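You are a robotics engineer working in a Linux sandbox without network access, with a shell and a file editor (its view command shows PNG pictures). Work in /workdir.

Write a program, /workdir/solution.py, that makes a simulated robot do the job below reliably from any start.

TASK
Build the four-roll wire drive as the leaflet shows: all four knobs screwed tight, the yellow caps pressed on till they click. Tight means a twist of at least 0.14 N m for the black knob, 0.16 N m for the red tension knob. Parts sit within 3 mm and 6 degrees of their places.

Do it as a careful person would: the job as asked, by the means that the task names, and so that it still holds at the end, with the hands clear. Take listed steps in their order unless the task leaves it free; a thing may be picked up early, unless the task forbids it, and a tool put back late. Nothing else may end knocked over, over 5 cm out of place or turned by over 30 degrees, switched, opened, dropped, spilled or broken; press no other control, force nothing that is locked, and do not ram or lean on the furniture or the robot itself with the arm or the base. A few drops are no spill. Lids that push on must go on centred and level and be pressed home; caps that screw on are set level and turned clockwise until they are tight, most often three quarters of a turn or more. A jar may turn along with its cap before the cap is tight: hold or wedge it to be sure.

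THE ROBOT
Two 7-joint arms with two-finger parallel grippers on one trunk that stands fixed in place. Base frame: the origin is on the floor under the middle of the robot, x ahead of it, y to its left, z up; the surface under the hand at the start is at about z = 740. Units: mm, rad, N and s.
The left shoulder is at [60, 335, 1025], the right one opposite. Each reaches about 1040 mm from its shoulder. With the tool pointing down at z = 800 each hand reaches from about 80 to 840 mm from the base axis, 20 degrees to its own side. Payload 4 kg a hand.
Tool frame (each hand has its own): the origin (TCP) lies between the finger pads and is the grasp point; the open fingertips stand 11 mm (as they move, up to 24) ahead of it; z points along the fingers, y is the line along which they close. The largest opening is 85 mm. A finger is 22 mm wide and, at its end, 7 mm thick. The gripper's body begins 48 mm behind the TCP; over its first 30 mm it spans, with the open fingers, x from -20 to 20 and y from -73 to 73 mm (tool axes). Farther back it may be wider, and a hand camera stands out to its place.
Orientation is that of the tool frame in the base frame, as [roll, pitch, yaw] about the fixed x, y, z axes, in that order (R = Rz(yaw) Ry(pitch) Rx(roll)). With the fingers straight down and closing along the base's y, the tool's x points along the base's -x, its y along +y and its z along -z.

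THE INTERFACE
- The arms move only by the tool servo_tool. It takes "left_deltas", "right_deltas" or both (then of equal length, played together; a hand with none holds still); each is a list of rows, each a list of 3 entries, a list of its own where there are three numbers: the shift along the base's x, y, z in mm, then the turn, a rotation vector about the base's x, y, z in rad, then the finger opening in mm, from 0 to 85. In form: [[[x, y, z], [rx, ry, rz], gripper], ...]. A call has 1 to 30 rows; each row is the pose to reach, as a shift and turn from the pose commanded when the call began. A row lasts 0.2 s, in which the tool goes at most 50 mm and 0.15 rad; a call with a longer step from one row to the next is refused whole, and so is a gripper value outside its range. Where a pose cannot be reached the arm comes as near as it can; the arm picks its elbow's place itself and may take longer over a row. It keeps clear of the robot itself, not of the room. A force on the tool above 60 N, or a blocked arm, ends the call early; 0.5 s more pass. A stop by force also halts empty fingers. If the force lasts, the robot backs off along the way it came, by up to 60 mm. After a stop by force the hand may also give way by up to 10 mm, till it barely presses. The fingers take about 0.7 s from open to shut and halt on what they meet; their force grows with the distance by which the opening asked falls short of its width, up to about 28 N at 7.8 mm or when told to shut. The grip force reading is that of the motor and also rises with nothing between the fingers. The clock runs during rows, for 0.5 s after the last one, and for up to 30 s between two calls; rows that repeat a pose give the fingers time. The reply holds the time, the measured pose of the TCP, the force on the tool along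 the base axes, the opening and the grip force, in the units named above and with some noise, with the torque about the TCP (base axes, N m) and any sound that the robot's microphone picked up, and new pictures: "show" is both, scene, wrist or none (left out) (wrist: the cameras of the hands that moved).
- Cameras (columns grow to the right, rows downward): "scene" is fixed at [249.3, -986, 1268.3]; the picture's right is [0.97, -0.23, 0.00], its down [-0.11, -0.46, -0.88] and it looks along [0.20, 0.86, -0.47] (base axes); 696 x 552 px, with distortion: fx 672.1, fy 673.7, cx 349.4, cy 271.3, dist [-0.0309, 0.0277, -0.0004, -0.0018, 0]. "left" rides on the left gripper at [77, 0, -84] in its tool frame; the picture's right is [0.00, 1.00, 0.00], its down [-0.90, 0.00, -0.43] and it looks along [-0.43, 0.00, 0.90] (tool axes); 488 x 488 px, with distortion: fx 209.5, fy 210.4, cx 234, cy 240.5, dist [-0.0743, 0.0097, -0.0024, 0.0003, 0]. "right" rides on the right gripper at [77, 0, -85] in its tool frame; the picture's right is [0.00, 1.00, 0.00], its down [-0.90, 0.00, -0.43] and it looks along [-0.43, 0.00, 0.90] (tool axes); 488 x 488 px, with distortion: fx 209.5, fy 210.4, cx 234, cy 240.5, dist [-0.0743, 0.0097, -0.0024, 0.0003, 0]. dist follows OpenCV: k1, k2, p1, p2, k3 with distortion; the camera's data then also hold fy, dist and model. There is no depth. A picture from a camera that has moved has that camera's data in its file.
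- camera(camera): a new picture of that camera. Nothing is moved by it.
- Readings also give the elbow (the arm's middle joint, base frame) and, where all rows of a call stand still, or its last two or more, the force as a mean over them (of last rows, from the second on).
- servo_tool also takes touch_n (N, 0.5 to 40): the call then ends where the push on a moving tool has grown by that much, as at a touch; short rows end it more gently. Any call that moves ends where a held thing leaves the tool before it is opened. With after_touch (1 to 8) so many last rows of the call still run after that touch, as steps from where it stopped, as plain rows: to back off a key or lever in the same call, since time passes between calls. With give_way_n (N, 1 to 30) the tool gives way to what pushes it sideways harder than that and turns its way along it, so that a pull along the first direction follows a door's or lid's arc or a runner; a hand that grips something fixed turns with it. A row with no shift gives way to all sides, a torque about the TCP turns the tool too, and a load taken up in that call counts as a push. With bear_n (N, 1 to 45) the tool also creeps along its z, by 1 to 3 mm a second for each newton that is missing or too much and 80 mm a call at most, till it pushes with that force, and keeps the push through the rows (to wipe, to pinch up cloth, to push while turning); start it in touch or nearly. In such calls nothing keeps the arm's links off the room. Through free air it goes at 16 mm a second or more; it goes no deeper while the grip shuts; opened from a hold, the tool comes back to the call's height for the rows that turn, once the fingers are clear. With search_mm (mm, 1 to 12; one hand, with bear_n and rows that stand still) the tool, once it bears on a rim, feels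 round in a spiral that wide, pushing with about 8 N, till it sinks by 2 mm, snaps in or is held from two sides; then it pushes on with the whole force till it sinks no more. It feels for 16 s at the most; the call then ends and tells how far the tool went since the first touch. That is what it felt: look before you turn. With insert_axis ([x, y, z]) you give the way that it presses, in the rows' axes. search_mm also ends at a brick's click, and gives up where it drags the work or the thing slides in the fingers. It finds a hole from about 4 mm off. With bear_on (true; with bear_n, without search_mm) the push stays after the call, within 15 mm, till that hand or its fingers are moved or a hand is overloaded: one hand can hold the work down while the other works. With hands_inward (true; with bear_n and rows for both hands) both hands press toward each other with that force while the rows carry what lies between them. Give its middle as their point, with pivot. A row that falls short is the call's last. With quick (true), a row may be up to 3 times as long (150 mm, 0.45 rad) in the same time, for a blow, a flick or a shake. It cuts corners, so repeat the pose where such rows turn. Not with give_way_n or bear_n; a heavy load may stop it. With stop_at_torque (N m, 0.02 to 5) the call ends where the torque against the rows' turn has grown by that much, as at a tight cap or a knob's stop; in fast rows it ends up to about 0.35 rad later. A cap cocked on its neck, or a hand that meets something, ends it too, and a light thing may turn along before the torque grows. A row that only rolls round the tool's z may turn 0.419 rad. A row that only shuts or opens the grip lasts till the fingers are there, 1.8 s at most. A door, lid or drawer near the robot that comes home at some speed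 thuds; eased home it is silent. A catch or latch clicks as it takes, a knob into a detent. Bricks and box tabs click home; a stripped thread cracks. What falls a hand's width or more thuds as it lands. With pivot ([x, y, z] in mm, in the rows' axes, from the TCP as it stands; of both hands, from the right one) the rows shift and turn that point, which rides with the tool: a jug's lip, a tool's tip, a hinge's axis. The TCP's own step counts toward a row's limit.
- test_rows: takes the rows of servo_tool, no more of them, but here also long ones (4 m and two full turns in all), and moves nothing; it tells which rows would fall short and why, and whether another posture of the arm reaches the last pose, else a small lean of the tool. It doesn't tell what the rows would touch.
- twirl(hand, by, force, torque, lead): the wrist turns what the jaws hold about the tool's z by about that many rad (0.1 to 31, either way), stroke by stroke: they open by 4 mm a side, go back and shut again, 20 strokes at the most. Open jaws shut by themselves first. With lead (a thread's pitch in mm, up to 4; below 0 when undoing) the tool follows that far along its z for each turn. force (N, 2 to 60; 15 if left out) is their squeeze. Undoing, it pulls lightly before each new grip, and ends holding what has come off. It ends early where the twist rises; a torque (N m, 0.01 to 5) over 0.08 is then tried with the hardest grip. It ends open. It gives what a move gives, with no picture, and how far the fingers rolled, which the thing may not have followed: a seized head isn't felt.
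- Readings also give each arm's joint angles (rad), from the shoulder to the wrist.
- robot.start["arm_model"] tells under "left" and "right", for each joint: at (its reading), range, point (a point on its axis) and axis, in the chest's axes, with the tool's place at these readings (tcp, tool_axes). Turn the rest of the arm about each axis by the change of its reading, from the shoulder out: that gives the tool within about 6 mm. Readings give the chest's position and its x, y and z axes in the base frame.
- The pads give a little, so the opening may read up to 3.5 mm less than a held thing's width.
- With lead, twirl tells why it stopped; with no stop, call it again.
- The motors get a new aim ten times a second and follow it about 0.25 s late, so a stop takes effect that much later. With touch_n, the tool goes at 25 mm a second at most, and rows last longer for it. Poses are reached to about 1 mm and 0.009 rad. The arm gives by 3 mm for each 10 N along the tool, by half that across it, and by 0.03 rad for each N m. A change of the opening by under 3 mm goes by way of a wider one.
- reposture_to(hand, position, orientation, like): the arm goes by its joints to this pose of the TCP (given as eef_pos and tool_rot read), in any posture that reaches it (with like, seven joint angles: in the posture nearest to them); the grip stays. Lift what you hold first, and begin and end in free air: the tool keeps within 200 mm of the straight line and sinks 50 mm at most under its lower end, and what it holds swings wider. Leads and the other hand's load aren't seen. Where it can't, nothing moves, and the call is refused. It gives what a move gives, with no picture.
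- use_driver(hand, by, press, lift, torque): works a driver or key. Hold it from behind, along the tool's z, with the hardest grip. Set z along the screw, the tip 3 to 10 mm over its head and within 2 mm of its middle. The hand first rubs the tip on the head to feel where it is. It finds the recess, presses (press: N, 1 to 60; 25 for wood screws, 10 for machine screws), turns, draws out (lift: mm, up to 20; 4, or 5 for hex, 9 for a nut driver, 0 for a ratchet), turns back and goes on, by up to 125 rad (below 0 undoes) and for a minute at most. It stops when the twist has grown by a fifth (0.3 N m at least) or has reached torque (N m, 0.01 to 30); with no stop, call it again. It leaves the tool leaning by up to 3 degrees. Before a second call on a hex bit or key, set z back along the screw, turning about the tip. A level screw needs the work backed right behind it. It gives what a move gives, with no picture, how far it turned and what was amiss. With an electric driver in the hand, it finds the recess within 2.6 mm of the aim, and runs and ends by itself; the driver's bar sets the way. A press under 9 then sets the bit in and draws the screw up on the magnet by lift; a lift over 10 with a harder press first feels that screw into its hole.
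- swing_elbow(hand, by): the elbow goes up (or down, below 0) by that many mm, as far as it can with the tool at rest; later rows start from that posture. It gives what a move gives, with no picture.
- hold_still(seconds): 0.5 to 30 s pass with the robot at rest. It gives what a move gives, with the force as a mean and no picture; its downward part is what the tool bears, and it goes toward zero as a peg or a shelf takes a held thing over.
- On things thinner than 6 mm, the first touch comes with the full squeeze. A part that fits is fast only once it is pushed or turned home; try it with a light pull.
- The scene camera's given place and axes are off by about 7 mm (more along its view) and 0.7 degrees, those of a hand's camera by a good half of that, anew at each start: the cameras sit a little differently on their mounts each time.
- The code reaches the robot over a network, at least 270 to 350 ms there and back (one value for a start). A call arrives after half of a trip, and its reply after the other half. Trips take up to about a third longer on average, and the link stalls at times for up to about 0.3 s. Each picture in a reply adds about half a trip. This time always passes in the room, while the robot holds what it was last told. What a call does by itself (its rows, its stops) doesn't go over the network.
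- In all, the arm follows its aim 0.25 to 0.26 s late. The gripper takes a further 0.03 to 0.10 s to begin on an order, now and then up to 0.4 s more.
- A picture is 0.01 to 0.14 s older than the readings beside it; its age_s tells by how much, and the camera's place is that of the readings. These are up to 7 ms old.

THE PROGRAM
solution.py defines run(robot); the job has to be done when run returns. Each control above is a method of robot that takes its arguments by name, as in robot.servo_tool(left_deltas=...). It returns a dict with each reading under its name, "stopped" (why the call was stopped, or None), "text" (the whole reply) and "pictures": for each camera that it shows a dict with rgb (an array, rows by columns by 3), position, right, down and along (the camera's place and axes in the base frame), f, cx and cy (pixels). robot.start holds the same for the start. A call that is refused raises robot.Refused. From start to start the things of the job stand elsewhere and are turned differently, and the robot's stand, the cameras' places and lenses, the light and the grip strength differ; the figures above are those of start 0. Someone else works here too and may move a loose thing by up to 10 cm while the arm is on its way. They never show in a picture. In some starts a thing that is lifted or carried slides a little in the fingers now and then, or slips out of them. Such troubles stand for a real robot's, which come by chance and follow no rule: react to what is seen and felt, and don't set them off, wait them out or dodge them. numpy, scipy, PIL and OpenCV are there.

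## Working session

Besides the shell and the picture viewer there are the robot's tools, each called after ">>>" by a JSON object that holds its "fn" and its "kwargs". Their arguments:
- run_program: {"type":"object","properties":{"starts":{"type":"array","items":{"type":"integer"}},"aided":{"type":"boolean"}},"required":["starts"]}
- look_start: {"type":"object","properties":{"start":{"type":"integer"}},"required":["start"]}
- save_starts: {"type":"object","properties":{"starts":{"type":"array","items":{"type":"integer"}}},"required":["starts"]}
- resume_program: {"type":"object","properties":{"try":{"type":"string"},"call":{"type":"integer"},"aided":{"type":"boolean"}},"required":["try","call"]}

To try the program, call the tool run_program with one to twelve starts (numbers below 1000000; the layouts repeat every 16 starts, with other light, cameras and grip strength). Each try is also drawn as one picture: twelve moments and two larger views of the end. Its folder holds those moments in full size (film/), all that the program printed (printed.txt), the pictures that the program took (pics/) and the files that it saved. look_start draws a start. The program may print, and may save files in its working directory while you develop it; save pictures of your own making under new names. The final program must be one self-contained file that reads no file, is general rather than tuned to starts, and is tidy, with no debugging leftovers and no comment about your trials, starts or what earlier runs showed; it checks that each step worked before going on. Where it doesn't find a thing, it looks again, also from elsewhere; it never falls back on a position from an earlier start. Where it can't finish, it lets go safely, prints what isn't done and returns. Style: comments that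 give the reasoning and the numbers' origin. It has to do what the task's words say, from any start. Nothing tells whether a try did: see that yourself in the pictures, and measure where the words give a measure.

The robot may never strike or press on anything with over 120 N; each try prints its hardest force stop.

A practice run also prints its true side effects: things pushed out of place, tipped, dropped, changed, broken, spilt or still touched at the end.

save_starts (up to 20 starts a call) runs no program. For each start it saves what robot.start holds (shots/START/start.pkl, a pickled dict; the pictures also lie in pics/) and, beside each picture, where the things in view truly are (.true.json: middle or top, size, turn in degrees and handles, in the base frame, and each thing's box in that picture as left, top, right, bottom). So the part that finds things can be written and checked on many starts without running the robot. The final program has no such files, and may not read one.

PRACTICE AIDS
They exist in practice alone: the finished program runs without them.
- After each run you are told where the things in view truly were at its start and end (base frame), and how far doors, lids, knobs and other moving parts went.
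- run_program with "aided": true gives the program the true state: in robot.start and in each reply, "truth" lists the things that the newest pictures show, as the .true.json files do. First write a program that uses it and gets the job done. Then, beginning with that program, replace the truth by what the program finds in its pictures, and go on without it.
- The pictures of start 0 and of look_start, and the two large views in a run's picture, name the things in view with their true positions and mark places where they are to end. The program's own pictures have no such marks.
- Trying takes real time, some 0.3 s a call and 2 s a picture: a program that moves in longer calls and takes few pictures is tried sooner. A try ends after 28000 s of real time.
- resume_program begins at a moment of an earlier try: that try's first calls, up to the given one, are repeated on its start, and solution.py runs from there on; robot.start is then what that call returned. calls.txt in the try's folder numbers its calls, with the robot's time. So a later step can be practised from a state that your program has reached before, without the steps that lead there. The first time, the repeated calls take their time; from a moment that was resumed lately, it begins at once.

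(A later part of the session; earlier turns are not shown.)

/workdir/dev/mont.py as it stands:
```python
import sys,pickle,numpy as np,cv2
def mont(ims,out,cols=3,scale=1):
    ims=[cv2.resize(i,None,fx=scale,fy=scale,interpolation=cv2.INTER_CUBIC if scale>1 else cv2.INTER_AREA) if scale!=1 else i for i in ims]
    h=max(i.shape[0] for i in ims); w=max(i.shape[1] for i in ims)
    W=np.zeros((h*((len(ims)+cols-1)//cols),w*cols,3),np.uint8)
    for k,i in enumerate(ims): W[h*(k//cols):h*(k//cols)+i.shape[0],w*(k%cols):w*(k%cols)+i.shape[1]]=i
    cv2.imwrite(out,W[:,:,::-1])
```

```bash
cd /workdir; cat dev/src/50_hand.py dev/src/60_bench.py
```

```text
# ----------------------------------------------------------------- the arms

UPPER_ARM, FOREARM, WRIST = 420.8, 314.3, 309.5     # from robot.start["arm_model"]
ROW_SHIFT, ROW_TURN, ROW_ROLL = 45, 0.14, 0.41      # just inside servo_tool's limits
MAX_ROWS = 30
MAX_ROLL = 2.7      # the last joint's range, less what the elbow's swing may use up


def tool_axes(heading, lean=(0, 0, 0)):
    """Fingers down with the camera toward the heading, then turned by lean."""
    return turn(lean) @ turn(EZ * heading) @ np.diag([1.0, -1, -1])


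def paced(way, stride=ROW_SHIFT):
    """A pose for each row along a way of (place, lean, heading); it starts and ends gently."""
    shifts, leans, rolls = (np.linalg.norm(part, axis=1)
                            for part in np.split(np.diff(way, axis=0), (3, 6), axis=1))
    rows = np.r_[0, np.cumsum(np.maximum(shifts / stride, (leans + rolls) / ROW_TURN))]
    count = int(np.ceil(rows[-1] + 1.5))
    steps = np.minimum(1, np.minimum(np.arange(1, count + 1) / 2, np.arange(count, 0, -1) / 3))
    times = np.cumsum(steps) / steps.sum() * rows[-1]
    stops = np.column_stack([np.interp(times, rows, column) for column in np.transpose(way)])
    return [pose_at(stop) for stop in stops]


def pose_at(stop):
    return pose_of(stop[:3], tool_axes(stop[6], stop[3:6]))


@dataclass
class Load:
    """A part in the fingers."""
    part: Part
    handle: Handle
    grip: np.ndarray    # the tool's pose in the part's frame


class Hand:
    """One arm with its gripper and camera."""

    def __init__(self, robot, name):
        self.robot, self.name, self.reply = robot, name, robot.start
        self.side = 1 if name == "left" else -1
        self.shoulder = np.array([60, 332 * self.side, 1025.0])
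        self.mount = np.eye(4)      # from the camera's given pose to its true one
        self.gain = np.ones(3)      # white balance
        self.bias = np.zeros(3)     # from the TCP's reading to where the camera's place puts it
        self.opening = WIDE_OPEN
        self.load = None
        self.aim = self.pose        # rows count from the pose commanded last
        self.view = View(robot.start["pictures"][name], self)

    def reading(self, key):
        return np.array(self.reply[f"{self.name}_{key}"], float)

    @property
    def pose(self):
        rot = Rotation.from_euler("xyz", self.reading("tool_rot")).as_matrix()
        return pose_of(self.reading("eef_pos") + self.bias, rot)

    @property
    def gap(self):
        return float(self.reading("finger_gap"))

    def stance(self, pose):
        """With the elbow up: the wrist's distance and bearing, and its three joints' angles."""
        wrist = apply(pose, -WRIST * EZ) - self.shoulder
        reach, bearing = norm(wrist), np.arctan2(wrist[1], wrist[0])
        corner = (FOREARM ** 2 + reach ** 2 - UPPER_ARM ** 2) / (2 * FOREARM * reach)
        pitch = np.arccos(wrist[2] / reach) + np.arccos(np.clip(corner, -1, 1))
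        rot = (turn(EZ * bearing) @ turn(EY * pitch)).T @ pose[:3, :3]
        return (reach, bearing, np.arctan2(rot[1, 2], rot[0, 2]), angle_between(rot[:, 2], EZ),
                np.arctan2(rot[2, 1], rot[2, 0]))

    def strain(self, pose):
        """0 for an easy pose, more near a limit of the arm or near the trunk, inf beyond."""
        reach, _, swivel, bend, roll = self.stance(pose)
        wrist, camera = apply(pose, [-WRIST * EZ, CAMERA[:3, 3]])
        spare = np.array([(reach - 275) / 40, (720 - reach) / 40, (1.7 - abs(swivel)) / 0.5,
                          (bend - 0.2) / 0.3, (1.98 - bend) / 0.25, (MAX_ROLL - abs(roll)) / 0.3,
                          (wrist[0] - 200) / 80, (camera[0] - 170) / 60])
        return np.inf if spare.min() < 0 else np.maximum(1 - spare, 0).sum()

    def span(self, start, end):
        """Two poses as (place, lean, heading), to turn the way which the last joint allows."""
        ends = []
        for pose in (start, end):
            _, bearing, _, _, roll = self.stance(pose)
            lean = swing(-EZ, pose[:3, 2])
            heading = bearing + roll + wrap(yaw_of(lean.T @ pose[:3, :3]) - bearing - roll)
            ends.append(np.r_[pose[:3, 3], rotvec_of(lean), heading])
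        change = wrap(ends[1][6] - ends[0][6])
        if abs(change) < 0.3 and norm((end - start)[:3, 3]) < 100:
            ends[1][6] = ends[0][6] + change
        return np.array(ends)

    def line(self, start, end, stride=ROW_SHIFT):
        return paced(self.span(start, end), stride)

    def rows(self, path):
        rows, spin = [], np.zeros(3)
        for pose in path:
            short = rotvec_of(pose[:3, :3] @ self.aim[:3, :3].T)
            long = short - 2 * np.pi * unit(short)
            spin = short if norm(short - spin) <= norm(long - spin) else long
            rows.append([(pose - self.aim)[:3, 3].tolist(), spin.tolist(), float(self.opening)])
        return {f"{self.name}_deltas": rows}

    def take(self, reply, aim):
        """Notes a reply, and keeps track of the pose that the robot is aiming at.

        A stop or a pose out of reach resets that aim. The arm follows it within
        about 1 mm and 0.009 rad, so whatever is off by more is an error of the aim.
        """
        self.reply = reply
        if self.name in reply.get("pictures", ()):
            self.view = View(reply["pictures"][self.name], self)
            bias = self.view.tool[:3, 3] - self.reading("eef_pos")
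            aim, self.bias = moved(aim, bias - self.bias), bias
        off = np.r_[(self.pose - aim)[:3, 3], rotvec_of(self.pose[:3, :3] @ aim[:3, :3].T)]
        play = np.repeat([1.2, 0.009], 3)
        if reply["stopped"]:
            play *= (np.abs(off) < 2 * play) * ("measured one" not in reply["stopped"])
        off -= np.clip(off, -play, play)
        self.aim = moved(aim, off[:3], turn(off[3:]))

    def follow(self, path, **options):
        return play({self: path}, **options)

    def move(self, goal, stride=ROW_SHIFT, **options):
        return self.follow(self.line(self.aim, goal, stride), **options)


def play(paths, show=None, **options):
    """Takes hands along their paths together. Gives the reason if that was stopped."""
    length = max(map(len, paths.values()))
    for start in range(0, length, MAX_ROWS):
        steps = range(start, min(start + MAX_ROWS, length))
        pieces = {hand: [path[min(step, len(path) - 1)] for step in steps]
                  for hand, path in paths.items()}
        if show and steps.stop == length:
            options["show"] = show
        for hand, piece in pieces.items():
            options.update(hand.rows(piece))
        reply = hand.robot.servo_tool(**options)
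        for hand, piece in pieces.items():
            hand.take(reply, piece[-1])
        if reply["stopped"]:
            return reply["stopped"]
    return None


# ---------------------------------------------------------------- the bench

CELL = 2    # of the maps, which lie in the plate's frame
GRID = np.stack(np.meshgrid(np.arange(-320, 440, CELL), np.arange(-640, 680, CELL),
                            indexing="ij"), -1)
PLATE_BODY = block(PLATE_SIZE[0] + 4, PLATE_SIZE[1] + 4, -BOARD_DROP, 0, "blue", spacing=200)
LEAFLET_SLOPE = 1.75    # two pictures show it leaning back by 30 degrees
LEAFLET_HEIGHT = 290
CLUTTER_HEIGHT = 80     # taken for all else that is larger than a part
ROAM = 14               # how far a part may be from the middle of its patch
RESTS = [turn(axis * QUARTER) for axis in (0 * EX, EX, EY, 2 * EX)]     # ways to lie


def find_plate(views):
    """The plate's rough pose from its blue top, or None if no view shows all of it."""
    z = BENCH_Z + BENCH_DROP
    found = []
    for view in views:
        r, g, b = cv2.split(cv2.GaussianBlur(np.float32(view.picture["rgb"]), (0, 0), 1) + 4)
        blue = largest((b > 1.28 * r) & (b > 1.05 * g) & (b > 50) & (view.clear > 0))
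        if blue.any():
            pixels = np.argwhere(blue)[:, ::-1]
            middle, size, yaw = bounding_box(view.on_level(pixels, z)[:, :2])
            found.append((norm(size[::-1] - PLATE_SIZE), middle, wrap(yaw + QUARTER, np.pi)))
    misfit, middle, yaw = min(found, key=first, default=(np.inf, 0, 0))
    return pose_of((*middle, z), turn(EZ * yaw)) if misfit < 25 else None


def calibrate(hands, plate, views):
    """Sets each camera's white balance and mount, and gives the plate's exact pose."""
    wood = apply(plate, lattice(np.arange(-170, 120, 20), np.r_[-350:-170:20, 190:370:20], (-BOARD_DROP,)))
    for hand in hands:
        colours = [sample(view.picture["rgb"], pixels)[view.sees(pixels)]
                   for view in views if view.hand is hand for pixels in [view.project(wood)]]
        hand.gain = WOOD / np.median(np.vstack(colours[-len(SURVEY):]), 0)
    near = [view for view in views if abs(view.eye[1] - plate[1, 3]) < 350]
    for solids, reaches in ((PLATE[:1], (14, 10, 7)), (PLATE, (5, 3, 2, 2))):
        plate = fit(solids, plate, near, (20, 20, 20, 0, 0, 0.1), reaches, hands=hands)
    return moved(plate, EZ * 0.4)       # its rounded edge makes it look that much lower


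def bounding_box(points):
    """Middle, (length, width) and direction of the smallest rectangle round the points."""
    middle, size, degrees = cv2.minAreaRect(np.float32(points))
    return np.array(middle), np.sort(size)[::-1], np.radians(degrees) + QUARTER * (size[0] < size[1])


def largest(mask):
    """The largest connected piece of a mask."""
    labels, _ = ndimage.label(mask)
    return labels == 1 + np.bincount(labels.ravel(), minlength=2)[1:].argmax()


def spanned(mask):
    """The upright rectangle that a mask fills, gaps and stray cells aside."""
    lines = []
    for axis in (1, 0):
        counts = mask.sum(axis)
        lines.append(largest(counts > 0.15 * counts.max()))
    return np.outer(*lines)


def grounded(kind, pose, level):
    """The pose, raised or lowered till the part touches a level."""
    return moved(pose, EZ * (level - apply(pose, kind.points)[:, 2].min()))


def leans(pose):
    return np.abs(pose[2, :3]).max() < 1 - 1e-6


def cells(points):
    index = np.round((np.asarray(points)[..., :2] - GRID[0, 0]) / CELL).astype(int)
    return tuple(np.moveaxis(np.clip(index, 0, np.array(GRID.shape[:2]) - 1), -1, 0))


class Bench:
    """The plate's pose, maps of the heights round it, and the parts."""

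    def __init__(self, plate, views):
        self.plate, self.to_plate = plate, inverse(plate)
        self.screens = [(PLATE_BODY, plate)]
        self.loose, self.fitted = [], []
        looks, seen = self.from_above(views)
        bare = looks["bench"] > 0.5
        self.board = spanned(looks["wood"] > 0.5)
        on_plate = np.all(np.abs(GRID) <= np.array(PLATE_SIZE) / 2, -1)
        self.ground = np.select([on_plate, self.board], [0.0, -BOARD_DROP], -BENCH_DROP)
        self.fixed = self.ground.copy()
        self.stamp(self.fixed, PLATE, plate)
        top = ndimage.binary_erosion(spanned(bare), iterations=2)
        self.add_obstacles(top & seen & ~bare & ~self.board)
        self.open = top & ~ndimage.binary_dilation(on_plate | (self.fixed > self.ground))

    def from_above(self, views):
        """Maps of each surface just over the board, and of where they are known.

        Every part on the board or on the bench cuts that level, so all views
        agree on its foot there, while its top smears out. Steep views count most.
        """
        local = np.dstack([GRID, np.full(GRID.shape[:2], 2 - BOARD_DROP)])
        points = apply(self.plate, local)
        total, weights = 0, 1e-6
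        for view in views:
            pixels = view.project(points)
            steep = unit(view.eye - points)[..., 2]
            seen = view.sees(pixels) & (steep > 0.55)
            seen[seen] = PLATE_BODY.entry(apply(self.to_plate, view.eye), local[seen]) > 1
            weight = np.float32(seen * steep ** 4)
            total = total + weight * [sample(layer, pixels) for layer in view.layers]
            weights = weights + weight
        return dict(zip(SURFACES, total / (255 * weights))), weights > 0.4

    def add_obstacles(self, covered):
        """Enters all that is wider than a part; the largest such thing is the leaflet."""
        wide = ndimage.maximum_filter(ndimage.minimum_filter(covered, 60 // CELL), 60 // CELL)
        whole = ndimage.binary_propagation(wide, mask=ndimage.binary_opening(covered, iterations=3))
        leaflet = largest(whole)
        if not leaflet.any():
            return
        clutter = ndimage.binary_propagation(whole & ~leaflet, mask=ndimage.binary_opening(covered))
        self.fixed[clutter] = CLUTTER_HEIGHT - BENCH_DROP
        # Medians find the line of its foot even where a part lies against it.
        columns = np.flatnonzero(leaflet.any(0))
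        x, y = GRID[leaflet.argmax(0)[columns], columns].T
        apart = len(columns) // 4
        slope = np.median((x[apart:] - x[:-apart]) / (y[apart:] - y[:-apart]))
        behind = (GRID @ (1, -slope) - np.median(x - slope * y)) / np.hypot(1, slope)
        sideways = GRID @ unit((slope, 1))
        foot = sideways[leaflet & (behind > 4) & (behind < 20)]
        under = np.maximum(foot.min() - sideways, sideways - foot.max()) < 4 + 0.1 * behind
        sheet = np.minimum(2 - BOARD_DROP + LEAFLET_SLOPE * behind, LEAFLET_HEIGHT - BENCH_DROP)
        self.fixed[under] = np.maximum(self.fixed, sheet)[under]
        self.foot = slope, np.median(x - slope * y), foot.min(), foot.max()  # DEV

    def stamp(self, heights, solids, pose):
        """Raises a map to the top of a shape."""
        for solid in solids:
            corners = apply(self.to_plate @ pose, solid.corners)
            outline = cv2.convexHull(np.int32(np.transpose(cells(corners)[::-1])))
            left, top, width, height = cv2.boundingRect(outline)
            window = heights[top:top + height, left:left + width]
            inside = cv2.fillConvexPoly(np.zeros(window.shape, np.uint8), outline - (left, top), 1) > 0
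            window[inside] = np.maximum(window[inside], corners[:, 2].max())

    def patches(self, views):
        """The feet of the things that lie about, each as its cells and their mean looks."""
        looks, seen = self.from_above(views)
        covered = ndimage.binary_fill_holes((looks["bench"] < 0.35) & seen & self.open) & self.open
        labels, count = ndimage.label(ndimage.binary_opening(covered))
        masks = (labels == label for label in range(1, count + 1))
        return [(GRID[mask], {surface: look[mask].mean() for surface, look in looks.items()})
                for mask in masks if mask.sum() * CELL ** 2 > 50]

    def backdrop(self, view, pixels):
        """Which pixels look at the open bench, and not at the floor, the plate or the leaflet."""
        hits = view.on_level(pixels, self.plate[2, 3] - BENCH_DROP)
        return self.open[cells(apply(self.to_plate, hits))]

    def best_views(self, views, point, count):
        """The nearest views that show a point."""
        def shows(view):
            near = point + lattice((-8, 8), (-8, 8), (0,))
            hidden = PLATE_BODY.entry(apply(self.to_plate, view.eye), apply(self.to_plate, near)) < 1
            return view.sees(view.project(near)).all() and not hidden.any()
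        return sorted(filter(shows, views), key=lambda view: norm(view.eye - point))[:count]

    def rests(self, kind, pose):
        """The ways to lie near a level pose: on the board, on the bench, or across the edge."""
        middle = apply(self.to_plate @ pose, kind.middle)[:2]
        near = apply(self.to_plate @ pose, kind.points)[::8, None, :2] + ROAM * circle(4)
        levels = self.plate[2, 3] + np.unique(np.minimum(self.ground[cells(near)], -BOARD_DROP))
        found = [grounded(kind, pose, level) for level in levels]
        if len(levels) > 1:
            edges = GRID[self.board]
            hinge = (EY, -EX, -EY, EX)[np.r_[middle - edges.max(0), edges.min(0) - middle].argmax()]
            length = np.ptp(apply(pose, kind.points) @ np.cross(hinge, EZ))
            for share in (0.5, 0.9):    # of its length that reaches beyond the edge
                rot = turn(hinge * np.arctan2(BENCH_DROP - BOARD_DROP, share * length))
                found.append(grounded(kind, turned_about(pose, apply(pose, kind.middle), rot), levels[0]))
        return found

    def guesses(self, kind, patch):
        """The different ways in which a part of this kind could cover a patch."""
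        middle, size, yaw = bounding_box(patch)
        probes = lattice(*[(-1, 0, 1)] * 3).T
        shape = kind.solids[:1] if kind.two_sided else kind.solids
        tried = []
        for rest, eighth in itertools.product(RESTS, range(8)):
            rot = turn(EZ * eighth * np.pi / 4) @ rest
            extent = np.ptp(kind.points @ rot.T, axis=0)
            sides = np.ptp(kind.points @ rest.T, axis=0)[:2]
            smear = 0.2 * extent[2]     # a tall part's top adds to its patch, and so do shadows
            if np.any(np.abs(extent[:2] + smear - size) > 11 + smear + 0.2 * extent[:2]):
                continue
            if eighth % 2 and sides.max() > 1.3 * sides.min():  # the patch shows its direction
                continue
            pose = pose_of(-rot @ kind.middle, rot)
            form = [(apply(pose, solid.corners) @ probes).max(0) for solid in shape]
            if not any(np.allclose(form, other, atol=0.9) for other in tried):
                tried.append(form)
                yield self.plate @ pose_of((*middle, 0), turn(EZ * yaw)) @ pose

    def settle(self, kind, pose, views, reaches, may_lean=False):
        """The Match of a part that rests near a pose, on the same level."""
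        level = apply(pose, kind.points)[:, 2].min()
        if may_lean:
            pose = fit(kind.solids, pose, views, (8, 8, 2, 0.2, 0.2, 0.4), reaches, screens=self.screens)
            pose, reaches = grounded(kind, pose, level), reaches[-1:]
        pose = fit(kind.solids, pose, views, (8, 8, 0, 0, 0, 0.4), reaches, screens=self.screens)
        match = judge(kind, pose, views, self.screens, self.backdrop)
        # The freedom to lean always makes for a slightly better fit, so it has to earn its place.
        return replace(match, merit=match.merit * (0.94 if leans(pose) else 1))

    def identify(self, patch, views, kinds):
        """The part that explains a patch best, or None."""
        steps = np.arange(-ROAM, ROAM + 1, 2)
        rivals = [self.settle(kind, slide(kind.solids, rest, views, lattice(steps, steps, (0,)), self.screens), views, (3,))
                  for kind in kinds for pose in self.guesses(kind, patch) for rest in self.rests(kind, pose)]
        rivals = [self.settle(rival.kind, rival.pose, views, (4, 3, 2), leans(rival.pose))
                  for rival in sorted(rivals)[-6:]]
        rivals += [self.settle(rival.kind, rival.pose, views, (4, 3, 2, 2), may_lean=True)
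                   for rival in sorted(rivals)[-2:]]
        self.rivals = sorted(rivals)[::-1]  # DEV
        best = max(rivals, default=None)
        self.best = best  # DEV
        return Part(best.kind, best.pose, views) if best and best.good else None

    def take_stock(self, views):
        """Finds the loose parts anew."""
        wanted = [kind for kind in KINDS
                  if sum(part.kind is kind for part in self.fitted) < len(kind.seats)]
        self.loose = []
        for patch, looks in self.patches(views):
            kinds = [kind for kind in wanted if any(
                looks[solid.colour] > 0.35 for solid in kind.solids if solid.colour not in ("hole", "pin"))]
            middle = apply(self.plate, (*patch.mean(0), 10 - BOARD_DROP))
            part = self.identify(patch, self.best_views(views, middle, 4), kinds)
            if part and all(norm(part.middle - other.middle) > 10 for other in self.loose):
                self.loose.append(part)

    def review(self, part, view):
        """Measures a loose part again in a close view. False if it is no longer there."""
        patch = apply(self.to_plate @ part.pose, part.kind.points)[:, :2]
        found = self.identify(patch, [view], [part.kind])
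        if found and part.views and norm(found.middle - part.middle) < 6:
            found = self.identify(patch, [view] + part.views[:3], [part.kind]) or found
        if found:
            part.pose, part.views = found.pose, found.views
        return bool(found)
```

```bash
cd /workdir; cat dev/src/70_plan.py dev/src/80_job.py
```

```text
# ----------------------------------------------------------------- planning

HOVER = 50              # over a grip, for the last look: the fingers then clear the tallest part
TURNS = np.arange(24) * np.pi / 12
RIGHTING = np.radians([-60, 30])    # leans that share a quarter turn and keep the camera off the bench
FIRST_STROKE = 4.0      # rad that a knob is turned before the fingers first let go of it


@dataclass(order=True)
class Move:
    """A way to grip a part, and where to take it."""
    cost: float         # about the rows that it takes, with more for each risk
    hand: Hand = field(compare=False)
    load: Load = field(compare=False)
    grasp: np.ndarray = field(compare=False)    # the tool's pose when it grips
    opening: float = field(compare=False)
    release: np.ndarray = field(compare=False, default=None)    # and when it lets go
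    direct: bool = field(compare=False, default=False)          # that is at the seat

    @property
    def hover(self):
        return moved(self.grasp, way_out(self.grasp) * HOVER)


def way_out(tool):
    """The direction nearest to upward in which the pads can slide off a part."""
    return unit(EZ - tool[2, 1] * tool[:3, 1])


def grip_on(handle, heading, lean):
    """The tool's pose in a part's frame, leaned about the line along which the pads close."""
    rot = turn(EZ * heading) @ tool_axes(0, EY * lean)
    tip = np.r_[handle.at, np.mean(handle.band)] + rot[:, 2] * np.ptp(handle.band) / 2
    tip[2] = max(tip[2], handle.floor + 2 + PAD_WIDTH / 2 * abs(np.sin(lean)))
    return pose_of(tip - rot[:, 2] * fingertip(handle.width), rot)


def overlap(handle, grip):
    """Along how many mm the pads touch a handle."""
    x, _, z = apply(inverse(grip), lattice(*np.c_[handle.at,], np.arange(*handle.band, 0.5))).T
    return 0.5 * np.sum((np.abs(x) < PAD_WIDTH / 2) & (z < fingertip(handle.width)))


class Planner:
    """Finds grips, places and ways among what stands on the bench, one part aside."""

    def __init__(self, bench, aside=None):
        self.bench, self.heights, self.widened = bench, bench.fixed.copy(), {}
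        for part in bench.loose + bench.fitted:
            if part is not aside:
                bench.stamp(self.heights, part.kind.solids, part.pose)

    def lift(self, pose, points, margin):
        """How far points at a pose must rise to clear all that is within margin of them."""
        if margin not in self.widened:
            shape = cv2.getStructuringElement(cv2.MORPH_ELLIPSE, (2 * margin // CELL + 1,) * 2)
            self.widened[margin] = cv2.dilate(np.float32(self.heights), shape)
        local = apply(self.bench.to_plate @ pose, points)
        return (self.widened[margin][cells(local)] - local[:, 2]).max()

    def route(self, hand, goal):
        """Poses that go straight up, over everything and straight down to the goal."""
        points = hand_points(round(max(hand.opening, hand.gap)))
        if hand.load:
            points = np.vstack([points, apply(inverse(hand.load.grip), hand.load.part.kind.points)])
        ends = hand.span(hand.aim, goal)
        way = np.linspace(*ends, 40)
        # A part may have been moved since it was seen, so allow for the tallest anywhere.
        floor = self.bench.plate[2, 3] - BOARD_DROP + HOVER
        for stop in way:
            pose = pose_at(stop)
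            wrist = apply(pose, -WRIST * EZ) - hand.shoulder    # the elbow folds to 275 mm at most
            folded = np.sqrt(280 ** 2 - norm(wrist[:2]) ** 2) - wrist[2] if norm(wrist) < 280 else 0
            stop[2] += max(0, folded, self.lift(pose, points, 20) + 12,
                           floor - apply(pose, points)[:, 2].min())
        for _ in range(500):    # like a string pulled taut over the obstacles
            way[1:-1, 2] = np.maximum(way[1:-1, 2], (way[:-2, 2] + way[2:, 2]) / 2)
        rise, fall = (paced(leg, 35) if abs(leg[1][2] - leg[0][2]) > 8 else [pose_at(leg[1])]
                      for leg in ([ends[0], way[0]], [way[-1], ends[1]]))
        return rise + paced(way) + fall

    def room(self, pose, handle, tool):
        """The best way to make room for the fingers near a tool pose: (cost, grasp, opening).

        They may open less, pass closer, stand to one side or stay higher up.
        """
        best, out = (np.inf, tool, 0), way_out(tool)
        for cost, spare, margin, aside in ((0, 12, 6, 0), (10, 10, 2, 0), (20, 10, 2, 4), (20, 10, 2, -4),
                                           (25, 6, 2, 0), (40, 6, 2, 8), (40, 6, 2, -8)):
            opening = round(handle.width + spare)
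            points = np.vstack([hand_points(opening), hand_points(round(handle.width))])
            grasp = tool @ pose_of(EX * aside)
            lift = 2 + max(self.lift(moved(grasp, out * way), points, margin) for way in (0, 25, HOVER))
            grasp = moved(grasp, out * max(lift, 0) / out[2])
            touching = overlap(handle, inverse(pose) @ grasp)
            if touching >= 4:
                best = min(best, (cost + 300 / touching, grasp, opening), key=first)
            if lift <= 0:
                break
        return best

    def grips(self, part, hands, leans):
        """The moves, as yet without a place to go, that grip a part where it lies."""
        kind, poses, found = part.kind, [part.pose], []
        if kind.two_sided and tilt_of(part.pose) > 1:
            poses.append(part.pose @ pose_of(2 * kind.middle, turn(EY * np.pi)))
        for pose, (rank, handle), lean in itertools.product(poses, enumerate(kind.handles), leans):
            x, y, _ = pose[:3, :3].T @ (EZ if 0.05 < tilt_of(pose) < np.pi - 0.05 else EX)
            for heading in handle.headings or np.arctan2(y, x) + TURNS:
                tool = pose @ grip_on(handle, heading, lean)
                if tool[2, 2] > -0.45 or lean and abs(tool[2, 1]) > 0.2:
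                    continue
                risk, grasp, opening = self.room(pose, handle, tool)
                for hand in hands:
                    cost = risk + 15 * rank + 20 * (hand.strain(grasp) + 1 + grasp[2, 2])
                    if cost < np.inf:
                        load = Load(part, handle, inverse(pose) @ grasp)
                        found.append(Move(cost + rows_between(hand, hand.aim, grasp), hand, load, grasp, opening))
        return sorted(found)

    def direct(self, grips, seat):
        """The moves that take a part straight to its seat."""
        for move in grips:
            hand, kind, grip = move.hand, move.load.part.kind, move.load.grip
            x, y, _ = seat[:3, 3] - hand.shoulder
            wound_up = np.arctan2(y, x) + FIRST_STROKE / 2 - yaw_of(seat)
            for heading in kind.headings or (wound_up,):
                spin = heading + yaw_of(self.bench.plate) - yaw_of(seat @ grip)
                if kind.period:
                    if abs(wrap(spin, kind.period)) > 0.15:
                        continue
                    spin -= wrap(spin, kind.period)
                release = moved(seat, rot=turn(EZ * spin)) @ grip
                cost = 20 * hand.strain(moved(release, EZ * HOVER)) + 20 * hand.strain(release)
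                if cost < np.inf:
                    cost += move.cost + rows_between(hand, move.grasp, release)
                    yield replace(move, cost=cost, release=release, direct=True)

    def spots(self, kind, near):
        """Free places on the board for a part, nearest first."""
        free = ndimage.distance_transform_edt(self.heights == -BOARD_DROP) * CELL
        needed = np.linalg.norm(kind.points - kind.middle, axis=1).max() + 8
        places, free = GRID[::15, ::15].reshape(-1, 2), free[::15, ::15].ravel()
        places = apply(self.bench.plate, np.c_[places, np.full(len(places), -BOARD_DROP)])
        costs = np.linalg.norm(places - near, axis=1) - 8 * np.minimum(free - needed, 30)
        return [places[i] for i in np.argsort(costs) if free[i] >= needed]

    def releases(self, move, spot, tilts):
        """The moves that set a gripped part down on a spot, tilted about the closing line."""
        hand, load = move.hand, move.load
        x, y, _ = load.grip[:3, 1]
        found = []
        for tilt, yaw in itertools.product(tilts, TURNS[::2]):
            rot = turn(EZ * yaw) @ turn(EY * tilt) @ turn(EZ * np.arctan2(x, y))
            foot = EZ * (load.part.kind.points @ rot[2]).min() + rot @ load.part.kind.middle * (1, 1, 0)
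            release = pose_of(spot - foot, rot) @ load.grip
            strain = hand.strain(release) if release[2, 2] < -0.35 else np.inf
            if strain < np.inf:
                fall = max(0, self.lift(release, hand_points(move.opening), 8) + 1)
                if fall < (6 if tilt else 2):       # what is laid down cannot topple
                    cost = 20 * (strain + 1 + release[2, 2]) + rows_between(hand, move.grasp, release)
                    found.append(replace(move, cost=move.cost + cost, release=moved(release, EZ * fall)))
        return sorted(found)

    def layings(self, grips, spots, hands):
        """The moves that lay a part on its side so that the next one can stand it up."""
        for spot, move in itertools.product(spots, grips):
            for found in self.releases(move, spot, (QUARTER, -QUARTER)):
                laid = Part(move.load.part.kind, found.release @ inverse(move.load.grip))
                for onward in self.grips(laid, hands, RIGHTING)[:1]:
                    yield replace(found, cost=found.cost + onward.cost)

    def plan(self, part, seat, hands, failed):
        """The next move for a part: to its seat, else upright to a spot from which that works.

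        A part that stands on its head is laid on its side first, since the hand
        cannot lean by much more than 60 degrees over the bench.
        """
        def untried(grips):
            return sorted(replace(move, cost=move.cost + 100 * sum(
                hand is move.hand and all(apart(grasp, move.grasp) < (10, 0.4))
                for hand, grasp in failed)) for move in grips)

        def serves(spot):
            return any(max(hand.strain(pose_of(place + EZ * 60, tool_axes(0)))
                           for place in (spot - EZ * 40, seat[:3, 3])) < 0.8 for hand in hands)

        best = min(self.direct(untried(self.grips(part, hands, TURNS[:1])), seat), default=None)
        if best and best.cost < 200:
            return best
        grips = untried(self.grips(part, hands, TURNS))
        spots = self.spots(part.kind, (part.middle + seat[:3, 3]) / 2)
        options = [replace(best, cost=best.cost - 80)] if best else []     # it saves a second grip
        standing = [move for move in grips if move.load.grip[2, 2] < -0.35][:8]
        options += itertools.islice((found for spot in filter(serves, spots) for move in standing
                                     for found in self.releases(move, spot, (0,))[:1]), 16)
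        if not options or min(options).cost > 100:
            options += itertools.islice(self.layings([move for move in grips if abs(move.load.grip[2, 2]) < 0.9][:40], spots, hands), 24)
        if options:
            return min(options)
        raise Setback("there is no room to grip it")


def rows_between(hand, start, end):
    change = np.abs(np.diff(hand.span(start, end), axis=0))[0]
    return max(norm(change[:3]) / ROW_SHIFT, (norm(change[3:6]) + change[6]) / ROW_TURN)


# ------------------------------------------------------------------ the job

# Where the left camera looks from, counted from the plate's middle: place, heading and lean.
# The right one mirrors it. Slanted views from several sides fix the cameras' mounts.
CALIBRATION = [((-120, 190, 200), -2.6, (0, -0.35, 0)), ((0, 130, 190), -1.57, (-0.5, 0, 0))]
SURVEY = [((x, y, 260), 0, (0, 0, 0)) for x, y in ((-120, 150), (120, 150), (120, 380), (-120, 380))]
PARKED = (300, 600, 1000)   # the left hand's place while the right one works
MAX_SETBACKS = 8            # for one part


class Builder:
    """Carries out the steps and checks each."""

    def __init__(self, robot):
        self.hands = [Hand(robot, name) for name in ("left", "right")]
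        self.bench = None

    def tour(self, middle, stops):
        """The views of both hands from a list of stops."""
        views = []
        for eye, heading, lean in stops:
            paths = {}
            for hand in self.hands:
                mirror = np.array([1, hand.side, 1])
                rot = tool_axes(hand.side * heading, hand.side * mirror * lean)
                goal = pose_of(middle + mirror * eye - rot @ CAMERA[:3, 3], rot)
                hand.opening = WIDE_OPEN
                path = Planner(self.bench).route(hand, goal) if self.bench else hand.line(hand.aim, goal)
                paths[hand] = path + [goal]
            check(play(paths, show="wrist"))
            views += [hand.view for hand in self.hands]
        return views

    def find_work(self):
        """Finds the plate, calibrates both cameras on it and finds the parts."""
        views = [hand.view for hand in self.hands]
        plate = find_plate(views)
        if plate is None:
            plate = find_plate(self.tour(np.array([450, 0, 900]), SURVEY))
        if plate is None:
            raise Setback("the base plate is not in sight")
        views += self.tour(plate[:3, 3], CALIBRATION + SURVEY)
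        self.bench = Bench(calibrate(self.hands, plate, views), views[2:])
        self.bench.take_stock(views[2:])
        self.searches = 0

    def search(self):
        """Looks over the whole bench again, each time from other places."""
        shift = 40 * np.append(circle(5)[self.searches % 5], 0)
        self.searches += 1
        self.bench.take_stock(self.tour(self.bench.plate[:3, 3] + shift + 30 * EX, SURVEY))
        log('stock', [(p.kind.name, p.middle.round().tolist(), round(tilt_of(p.pose), 2)) for p in self.bench.loose])  # DEV

    def parking(self, hand):
        goal = pose_of(np.multiply(PARKED, (1, hand.side, 1)), tool_axes(0))
        return {} if norm((goal - hand.aim)[:3, 3]) < 10 else {hand: Planner(self.bench).route(hand, goal)}

    def travel(self, hand, goal, **options):
        """Takes a hand to a goal, while the other one gets out of its way."""
        paths = self.parking(next(other for other in self.hands if other is not hand))
        path = Planner(self.bench).route(hand, goal) + [goal]
        head_start = max((max(len(other) - len(path), 4) for other in paths.values()), default=0)
        check(play({**paths, hand: [hand.aim] * head_start + path}, **options))
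        if any(apart(hand.pose, goal) > (3, 0.03)):
            check(hand.move(goal, **options))
        if any(apart(hand.pose, goal) > (5, 0.05)):
            raise Setback("the arm fell short")

    def pick(self, part, seat, failed):
        """Looks at a part from close by and grips it. Gives the move."""
        move = Planner(self.bench, part).plan(part, seat, self.hands, failed)
        for _ in range(4):
            hand = move.hand
            hand.opening = move.opening
            log('plan', hand.name, round(move.cost), move.direct, 'part', part.middle.round(1), round(tilt_of(part.pose), 2), 'to', move.release[:3, 3].round(), np.round(hand.stance(move.grasp), 2), np.round(hand.stance(move.release), 2))  # DEV
            failed.append((hand, move.grasp))       # until it has worked
            self.travel(hand, move.hover, show="wrist")
            failed.pop()
            if not self.bench.review(part, hand.view):
                self.bench.loose.remove(part)
                raise Setback("it is no longer where it was seen")
            log('seen', part.middle.round(1), round(tilt_of(part.pose), 2), 'score %.2f %.2f' % (self.bench.best.colour, self.bench.best.edges), truth_near(part.middle))  # DEV
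            move = Planner(self.bench, part).plan(part, seat, self.hands, failed)
            if move.hand is hand and all(apart(move.hover, hand.aim) < (12, 0.6)):
                break
        else:
            raise Setback("the views of it do not agree")
        failed.append((hand, move.grasp))
        hand.opening = move.opening
        if any(apart(move.hover, hand.aim) > (3, 0.05)):
            check(hand.move(move.hover))
        check(hand.move(move.grasp, 10, touch_n=12))
        hand.opening = 0
        check(hand.follow([hand.aim]))
        handle = move.load.handle
        if abs(hand.gap - handle.width) > 3:
            self.bench.loose.remove(part)
            raise Setback("the fingers did not close on it as they should")
        failed.pop()
        grip = move.load.grip
        x, _, z = apply(inverse(move.grasp), hand.pose[:3, 3])      # the pads centre it along y
        hand.load = Load(part, handle, grip @ pose_of((x, 0, z)))
        self.bench.loose.remove(part)
        return move

    def carry(self, move, height):
        """Takes the part to a height over its place and sees how it sits in the fingers.

        Gives the tool's pose at which the part is in that place.
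        """
        hand, load = move.hand, move.hand.load
        kind, target = load.part.kind, move.release @ inverse(move.load.grip)
        self.travel(hand, moved(target @ load.grip, EZ * height), show="wrist")
        if hand.gap < load.handle.width - 4:
            raise Setback("it slipped out of the fingers")
        view = hand.view
        expected = view.tool @ inverse(load.grip)
        spin = 0.01 if load.handle.headings else 0.3
        pose = fit(kind.solids, expected, [view], (2, 0.2, 0.3, 0.005, 0.03, spin), (5, 3, 2, 2), view.tool[:3, :3])
        log('held', apply(inverse(view.tool), apply(pose, kind.middle)).round(1) - apply(inverse(load.grip), kind.middle).round(1), (view.tool[:3, :3].T @ rotvec_of(pose[:3, :3] @ expected[:3, :3].T)).round(3), '%.2f' % judge(kind, pose, [view]).edges, apply(pose, kind.middle).round(1), truth_near(apply(pose, kind.middle)))  # DEV
        note('held', kind=KINDS.index(kind), grip=load.grip, handle=kind.handles.index(load.handle))  # DEV
        load.grip = inverse(pose) @ view.tool
        if not kind.period:
            target = target @ pose_of(rot=turn(EZ * yaw_of(inverse(expected) @ pose)))
        return target @ load.grip

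    def let_go(self, hand):
        """Opens the fingers, draws them off the part and takes a picture. Gives the part."""
        load, hand.load = hand.load, None
        load.part.pose = hand.pose @ inverse(load.grip)
        hand.opening = hand.gap + 8
        away = moved(hand.aim, way_out(hand.aim) * 40)
        hand.follow([hand.aim] + hand.line(hand.aim, away, 25) + [away], show="wrist")
        return load.part

    def set_down(self, move):
        """Puts the held part on the board."""
        hand = move.hand
        goal = self.carry(move, 15)
        hand.follow(hand.line(hand.aim, moved(goal, EZ * 8)) + hand.line(moved(goal, EZ * 8), goal, 3), touch_n=4)
        part = self.let_go(hand)
        part.views = []
        if self.bench.review(part, hand.view):
            self.bench.loose.append(part)
        log('down', part.middle.round(1), round(tilt_of(part.pose), 2), truth_near(part.middle))  # DEV

    def insert(self, hand, goal, slack):
        """Lowers the held part onto its pin, to within slack of the goal."""
        def left():
            return (hand.pose - goal)[2, 3]

        above = moved(goal, EZ * (hand.load.part.kind.entry + 3))
        path = hand.line(hand.aim, at_height(goal, min(above[2, 3], hand.aim[2, 3])))
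        for _ in range(5):
            before = left()
            hand.follow(path + hand.line(path[-1], at_height(path[-1], goal[2, 3] - 1), 4), touch_n=7)
            if left() > slack and left() > before - 1.5:    # it stands on a rim: feel for the hole
                hand.follow([hand.aim] * 3, bear_n=9, search_mm=5)
            log('left', left().round(1))  # DEV
            if hand.gap < hand.load.handle.width - 4:
                raise Setback("it slipped out of the fingers")
            if left() <= slack:
                return
            path = [hand.aim]
        raise Setback("it does not go onto its seat")

    def assemble(self, move, seat):
        hand, kind = move.hand, move.load.part.kind
        goal = self.carry(move, kind.entry + 8)
        self.insert(hand, moved(goal, EZ * (6 if kind.twist else kind.drop)), 2.5)
        if kind.clicks and "snap" not in hand.reply["text"]:
            hand.follow([hand.aim] * 5, bear_n=15)
        if kind.twist:
            self.screw(hand, seat)
        part = self.let_go(hand)
        part.pose = seat @ pose_of(rot=turn(EZ * yaw_of(inverse(seat) @ part.pose) * (not kind.period)))
        note('placed', kind=KINDS.index(kind), pose=part.pose)  # DEV
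        log('placed', part.middle.round(1), truth_near(part.middle))  # DEV
        self.bench.fitted.append(part)

    def screw(self, hand, seat):
        load = hand.load
        axis = (hand.aim @ inverse(load.grip))[:3, 3]
        hand.follow([pose_of(axis, turn(-EZ * angle)) @ moved(hand.aim, -axis)
                     for angle in np.linspace(0, FIRST_STROKE, MAX_ROWS)], bear_n=6)

    def recover(self):
        """Brings the hands into free air, empty."""
        for hand in self.hands:
            if hand.load and hand.gap < hand.load.handle.width - 4:
                hand.load = None
            if hand.load:
                raise RuntimeError("holding")
            hand.opening = max(hand.opening, min(hand.gap + 8, WIDE_OPEN))
            if hand.aim[2, 3] < self.bench.plate[2, 3] + 100:
                hand.follow([hand.aim] + hand.line(hand.aim, moved(hand.aim, way_out(hand.aim) * HOVER), 25))

    def install(self, kind, seat):
        """Fits a part of this kind on a seat."""
        failed, setbacks = [], 0
        for _ in range(3 * MAX_SETBACKS):
            log('=====', kind.name, seat[:3, 3].round(1))  # DEV
            try:
                parts = [part for part in self.bench.loose if part.kind is kind]
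                if len(parts) + sum(part.kind is kind for part in self.bench.fitted) < len(kind.seats):
                    self.search()
                    parts = [part for part in self.bench.loose if part.kind is kind]
                if not parts:
                    raise Setback("none is in sight")
                move = self.pick(max(parts, key=lambda part: part.middle[1]), seat, failed)
                if move.direct:
                    return self.assemble(move, seat)
                self.set_down(move)
            except Setback as setback:
                print(f"{kind.name}: {setback}")
                log('SETBACK', setback)  # DEV
                self.recover()
                setbacks += 1
                if setbacks == MAX_SETBACKS or 'sight' in str(setback):
                    break
        log('GAVE UP', kind.name)  # DEV


def check(stopped):
    if stopped:
        raise Setback(stopped)


def run(robot):
    builder = Builder(robot)
    builder.find_work()
    note('bench', plate=builder.bench.plate, cams=[(h.mount, h.gain) for h in builder.hands], loose=[(KINDS.index(p.kind), p.pose) for p in builder.bench.loose])  # DEV
    for kind in KINDS:
        for seat in kind.seats:
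            builder.install(kind, builder.bench.plate @ seat)
    for hand in builder.hands:
        if builder.parking(hand):
            play(builder.parking(hand))
```

```bash
cd /workdir; cat dev/hook.py dev/off.py dev/lg.sh dev/t_det.py dev/t_plan.py; ls runs
```

```text
# ======================= development harness (not part of the solution)
import pickle as _pk, time as _time, traceback as _tb
_LOG = open('log.txt', 'w')
def log(*a):
    print(*a, file=_LOG, flush=True)
def note(tag, **k):
    _pk.dump(('note', tag, dict(k, pictures={})), PROXY._f); PROXY._f.flush()
def truth_near(p):
    T = [t for t in (PROXY.last.get('truth') or []) if 'centre' in t]
    if not T: return ''
    t = min(T, key=lambda t: norm(np.array(t['centre']) - p))
    return 'TRUE %s d=%s tilt %s yaw %s' % (t['name'].split()[-1], (np.array(t['centre']) - p).round(1), t.get('tilt'), t.get('yaw'))
np.set_printoptions(suppress=True, linewidth=200)
class _Proxy:
    def __init__(s, robot):
        s._r = robot; s.start = robot.start; s.Refused = robot.Refused; s._n = 0; s._t0 = _time.time()
        s._f = open('replies.pkl', 'wb'); s._known = set(robot.start); s._save('start', {}, robot.start)
    def _save(s, name, kw, r):
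        q = dict(r)
        q['pictures'] = {c: {k: v for k, v in p.items() if k != 'rgb'} | {'png': cv2.imencode('.png', p['rgb'], [cv2.IMWRITE_PNG_COMPRESSION, 1])[1]} for c, p in (r.get('pictures') or {}).items()}
        _pk.dump((name, kw, q), s._f); s._f.flush()
    def __getattr__(s, name):
        f = getattr(s._r, name)
        def call(**kw):
            try: r = f(**kw)
            except s.Refused as e:
                log('REFUSED', name, e); raise
            s._n += 1; s._save(name, kw, r); s.last = r if 'clock' in r else getattr(s, 'last', None)
            opts = {k: (len(v) if k.endswith('deltas') else v) for k, v in kw.items()}
            if 'left_eef_pos' not in r:
                log(' ', s._n, name, opts, r['text'][:300].replace('\n', ' | ')); return r
            extra = [l for l in r['text'].split('\n') if l.split(':')[0] not in s._known and 'allow a turn' not in l and 'mean force' not in l]
            for h in ('left', 'right'):
                if h + '_deltas' in kw or kw.get('hand') == h:
                    o = {k: v for k, v in opts.items() if not k.endswith('deltas') and k != 'hand'}
                    log(' ', s._n, f"{r['clock']}s/{_time.time()-s._t0:.0f}", h[0].upper(), opts.get(h + '_deltas', name), o or '', r[h + '_eef_pos'], 'F', r.get(h + '_mean force', r[h + '_ft_force']), 'Tz', r[h + '_wrist_torque'][2], 'g', r[h + '_finger_gap'], r[h + '_finger_force'], 'j', [round(j, 1) for j in r[h + '_joint angles'][2:]], extra or '', r['stopped'] if r['stopped'] and not any(r['stopped'] in e for e in extra) else '')
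            return r
        return call
_run = run
def run(robot):
    global PROXY
    PROXY = _Proxy(robot)
    try: _run(PROXY)
    except Exception:
        log(_tb.format_exc()); print(_tb.format_exc()[-600:])
    log('cpu', _time.process_time(), 'real', _time.time() - PROXY._t0)
import glob,pickle,sys,time,types,os
os.chdir('/workdir/dev')
exec(compile(''.join(open(f).read() for f in sorted(glob.glob('src/*.py'))),'SOL','exec'))
open('SOL','w').write(''.join(open(f).read() for f in sorted(glob.glob('src/*.py'))))
from mont import mont
np.set_printoptions(suppress=True,precision=2,linewidth=200)
def replies(run):
    out=[]
    with open(f'../runs/{run}/replies.pkl','rb') as f:
        while True:
            try: n,kw,r=pickle.load(f)
            except (EOFError,pickle.UnpicklingError): return out
            for p in r['pictures'].values(): p['rgb']=cv2.imdecode(p.pop('png'),1)
            out.append((n,kw,r))
def load(run):
    R=replies(run); robot=types.SimpleNamespace(start=R[0][2])
    hands=[Hand(robot,n) for n in ('left','right')]; views=[h.view for h in hands]; truth={}
    for v in views: v.call=0
    for i,(n,kw,r) in enumerate(R):
        for t in r.get('truth',[]): truth[(t['name'],tuple(t['centre']))]=t
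        for h in hands:
            if i and h.name in r['pictures']:
                h.take(r,h.aim); h.view.call=i; h.view.truth=r.get('truth'); views.append(h.view)
    return hands,views,list(truth.values())
def draw(v,items,sc=3,at=None,half=40):
    im=cv2.resize(v.picture['rgb'],None,fx=sc,fy=sc,interpolation=cv2.INTER_CUBIC)
    for solids,T in items:
        for u in (Edges(solids,T,v).pixels+.5)*sc-.5: im[int(round(u[1])):int(round(u[1]))+2,int(round(u[0])):int(round(u[0]))+2]=(0,255,0)
    if at is not None:
        u=np.clip(v.project(np.array([at]))[0].astype(int),half,488-half); im=im[(u[1]-half)*sc:(u[1]+half)*sc,(u[0]-half)*sc:(u[0]+half)*sc]
    return im.copy()
#!/bin/bash
# usage: lg.sh RUN PATTERN [N lines] [width]
grep -A${3:-20} -m1 -- "$2" /workdir/runs/$1/log.txt | sed "s/\[ */[/g; s/  */ /g; s/, / /g; s/{'show': 'wrist'}/pic/; s/the commanded pose.*//; s/the force on the tool changed by as much as was asked/TOUCH/; s/ hand)//" | cut -c1-${4:-190}
from off import *
crops=[]
for run in sys.argv[1:]:
    hands,views,truth=load(run); views=views[:14]
    truth=list({(t['name'],tuple(t['centre'])):t for v in views[2:] for t in v.truth or []}.values())
    t=time.time(); P=calibrate(hands,find_plate(views[:2]),views); t1=time.time(); B=Bench(P,views[2:]); t2=time.time()
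    print('==',run,P[:3,3],'%.4f'%yaw_of(P),'foot',np.array(B.foot))
    errs=[]; ident=B.identify
    def spy(p,vs,kinds):
        B.free=None; part=ident(p,vs,kinds)
        if part is None:
            print('  none',p.mean(0),len(p),len(vs),[(r.kind.name,round(r.merit),r.colour.round(2),r.edges.round(2)) for r in B.rivals[:1]])
            if B.rivals: crops.extend(draw(v,[(B.best.kind.solids,B.best.pose)],3,B.best.pose[:3,3],30) for v in (vs*3)[:3])
            return
        b=B.best
        tr=min(truth,key=lambda t:norm(t['centre']-part.middle),default=dict(centre=np.zeros(3),yaw=0)); e=part.middle-tr['centre']
        other=next((r for r in B.rivals if r.kind is not part.kind or (angle_between(r.pose[:3,2],part.pose[:3,2])>.7) or (part.kind.name=='pressure arm' and r.pose[:3,0]@part.pose[:3,0]<0)),None)
        ey=np.degrees(wrap(yaw_of(part.pose)-np.radians(tr['yaw']),part.kind.period)) if part.kind.period else 0
        known=norm(e)<20; tl=np.degrees(tilt_of(part.pose))
        bad=known and (norm(e)>1.6 or abs(ey)>4 or abs(tl-tr['tilt'])>3 or tr['name'].split()[-1]!=part.kind.name.split()[-1] or tr['name'][:5]!=part.kind.name[:5]) or b.colour<0.6 or b.edges<0.42 or (other and other.merit>0.98*b.merit) or (not known and tl>0.1) or b is B.free
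        if known: errs.append(e)
        if bad:
            print(f"  {part.kind.name:20s}",part.middle.round(),(tr['name'],e.round(1),'tilt',tr['tilt'],'dyaw',round(ey)) if known else '-','tilt %.0f'%tl,'sc %.0f %.2f %.2f'%(B.rivals[0].merit,B.rivals[0].colour,B.rivals[0].edges),B.free and 'free %.0f %.2f tilt %.0f'%(B.free.merit,B.free.edges,np.degrees(tilt_of(B.free.pose))),'next',other and (other.kind.name,round(other.merit),round(np.degrees(tilt_of(other.pose)))),len(part.views))
            crops.extend(draw(v,[(part.kind.solids,part.pose)],3,part.middle,30) for v in (part.views*3)[:3])
        return part
    B.identify=spy; B.take_stock(views[2:])
    print('  counts',[sum(p.kind is k for p in B.loose)-len(k.seats) for k in KINDS],'err',np.mean(errs,0),np.std(errs,0),'t %.1f %.1f %.1f'%(t1-t,t2-t1,time.time()-t2))
if crops: mont(crops[:90],f'../pics/b{sys.argv[1][-1]}.png',9)
from off import *
ims0,M=pickle.load(open('mos.pkl','rb'))
PP={**pickle.load(open('parts0.pkl','rb')),**pickle.load(open('parts6.pkl','rb'))}
for s in map(int,sys.argv[1:]):
    hands,views,truth=load(f'007_start{s}'); P,m=M[s]; P=moved(P,EZ*0.4)
    for h,(a,b) in zip(hands,m): h.mount,h.gain=a,b; h.aim=h.pose
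    B=Bench(P,views[2:]); B.loose=[Part(KINDS[k],p) for k,p in PP[s]]
    print('==',s,P[:3,3]); T=0; out=[]
    for kind in KINDS:
        for seat in kind.seats:
            seat=P@seat; part=max((p for p in B.loose if p.kind is kind),key=lambda p:p.middle[1])
            for k in range(4):
                t=time.time()
                try: mv=Planner(B,part).plan(part,seat,hands,[])
                except Setback as e: print('  FAIL',kind.name,part.middle,np.degrees(tilt_of(part.pose))); break
                dt=time.time()-t; T+=dt
                if not mv.direct or mv.cost>100 or k: print(f'  {kind.name:20s}',part.middle.round(),'tilt %.0f'%np.degrees(tilt_of(part.pose)),mv.hand.name,'cost %.0f'%mv.cost,'w',mv.load.handle.width,mv.opening,'ov',overlap(mv.load.handle,mv.load.grip),'lean %.0f %.0f'%(180-np.degrees(tilt_of(mv.grasp)),180-np.degrees(tilt_of(mv.release))),np.array(mv.hand.stance(mv.grasp))[[0,2,3,4]],np.array(mv.hand.stance(mv.release))[[0,2,3,4]],'' if mv.direct else mv.release[:3,3].round(),'%.1fs'%dt)
                part.pose=mv.release@inverse(mv.load.grip); mv.hand.aim=mv.release; out.append(mv.hand.name[0]+'%.0f'%mv.cost)
                if mv.direct: break
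            B.loose.remove(part); B.fitted.append(part)
    print(' '.join(out),'T %.1f'%T)
002_start0
003_start0
004_start10
004_start13
004_start15
004_start4
005_start0
005_start16
006_start0
006_start32
007_start0
007_start1
007_start10
007_start11
007_start2
007_start3
007_start4
007_start5
007_start6
007_start7
007_start8
007_start9
008_start13
008_start15
008_start4
008_start9
```

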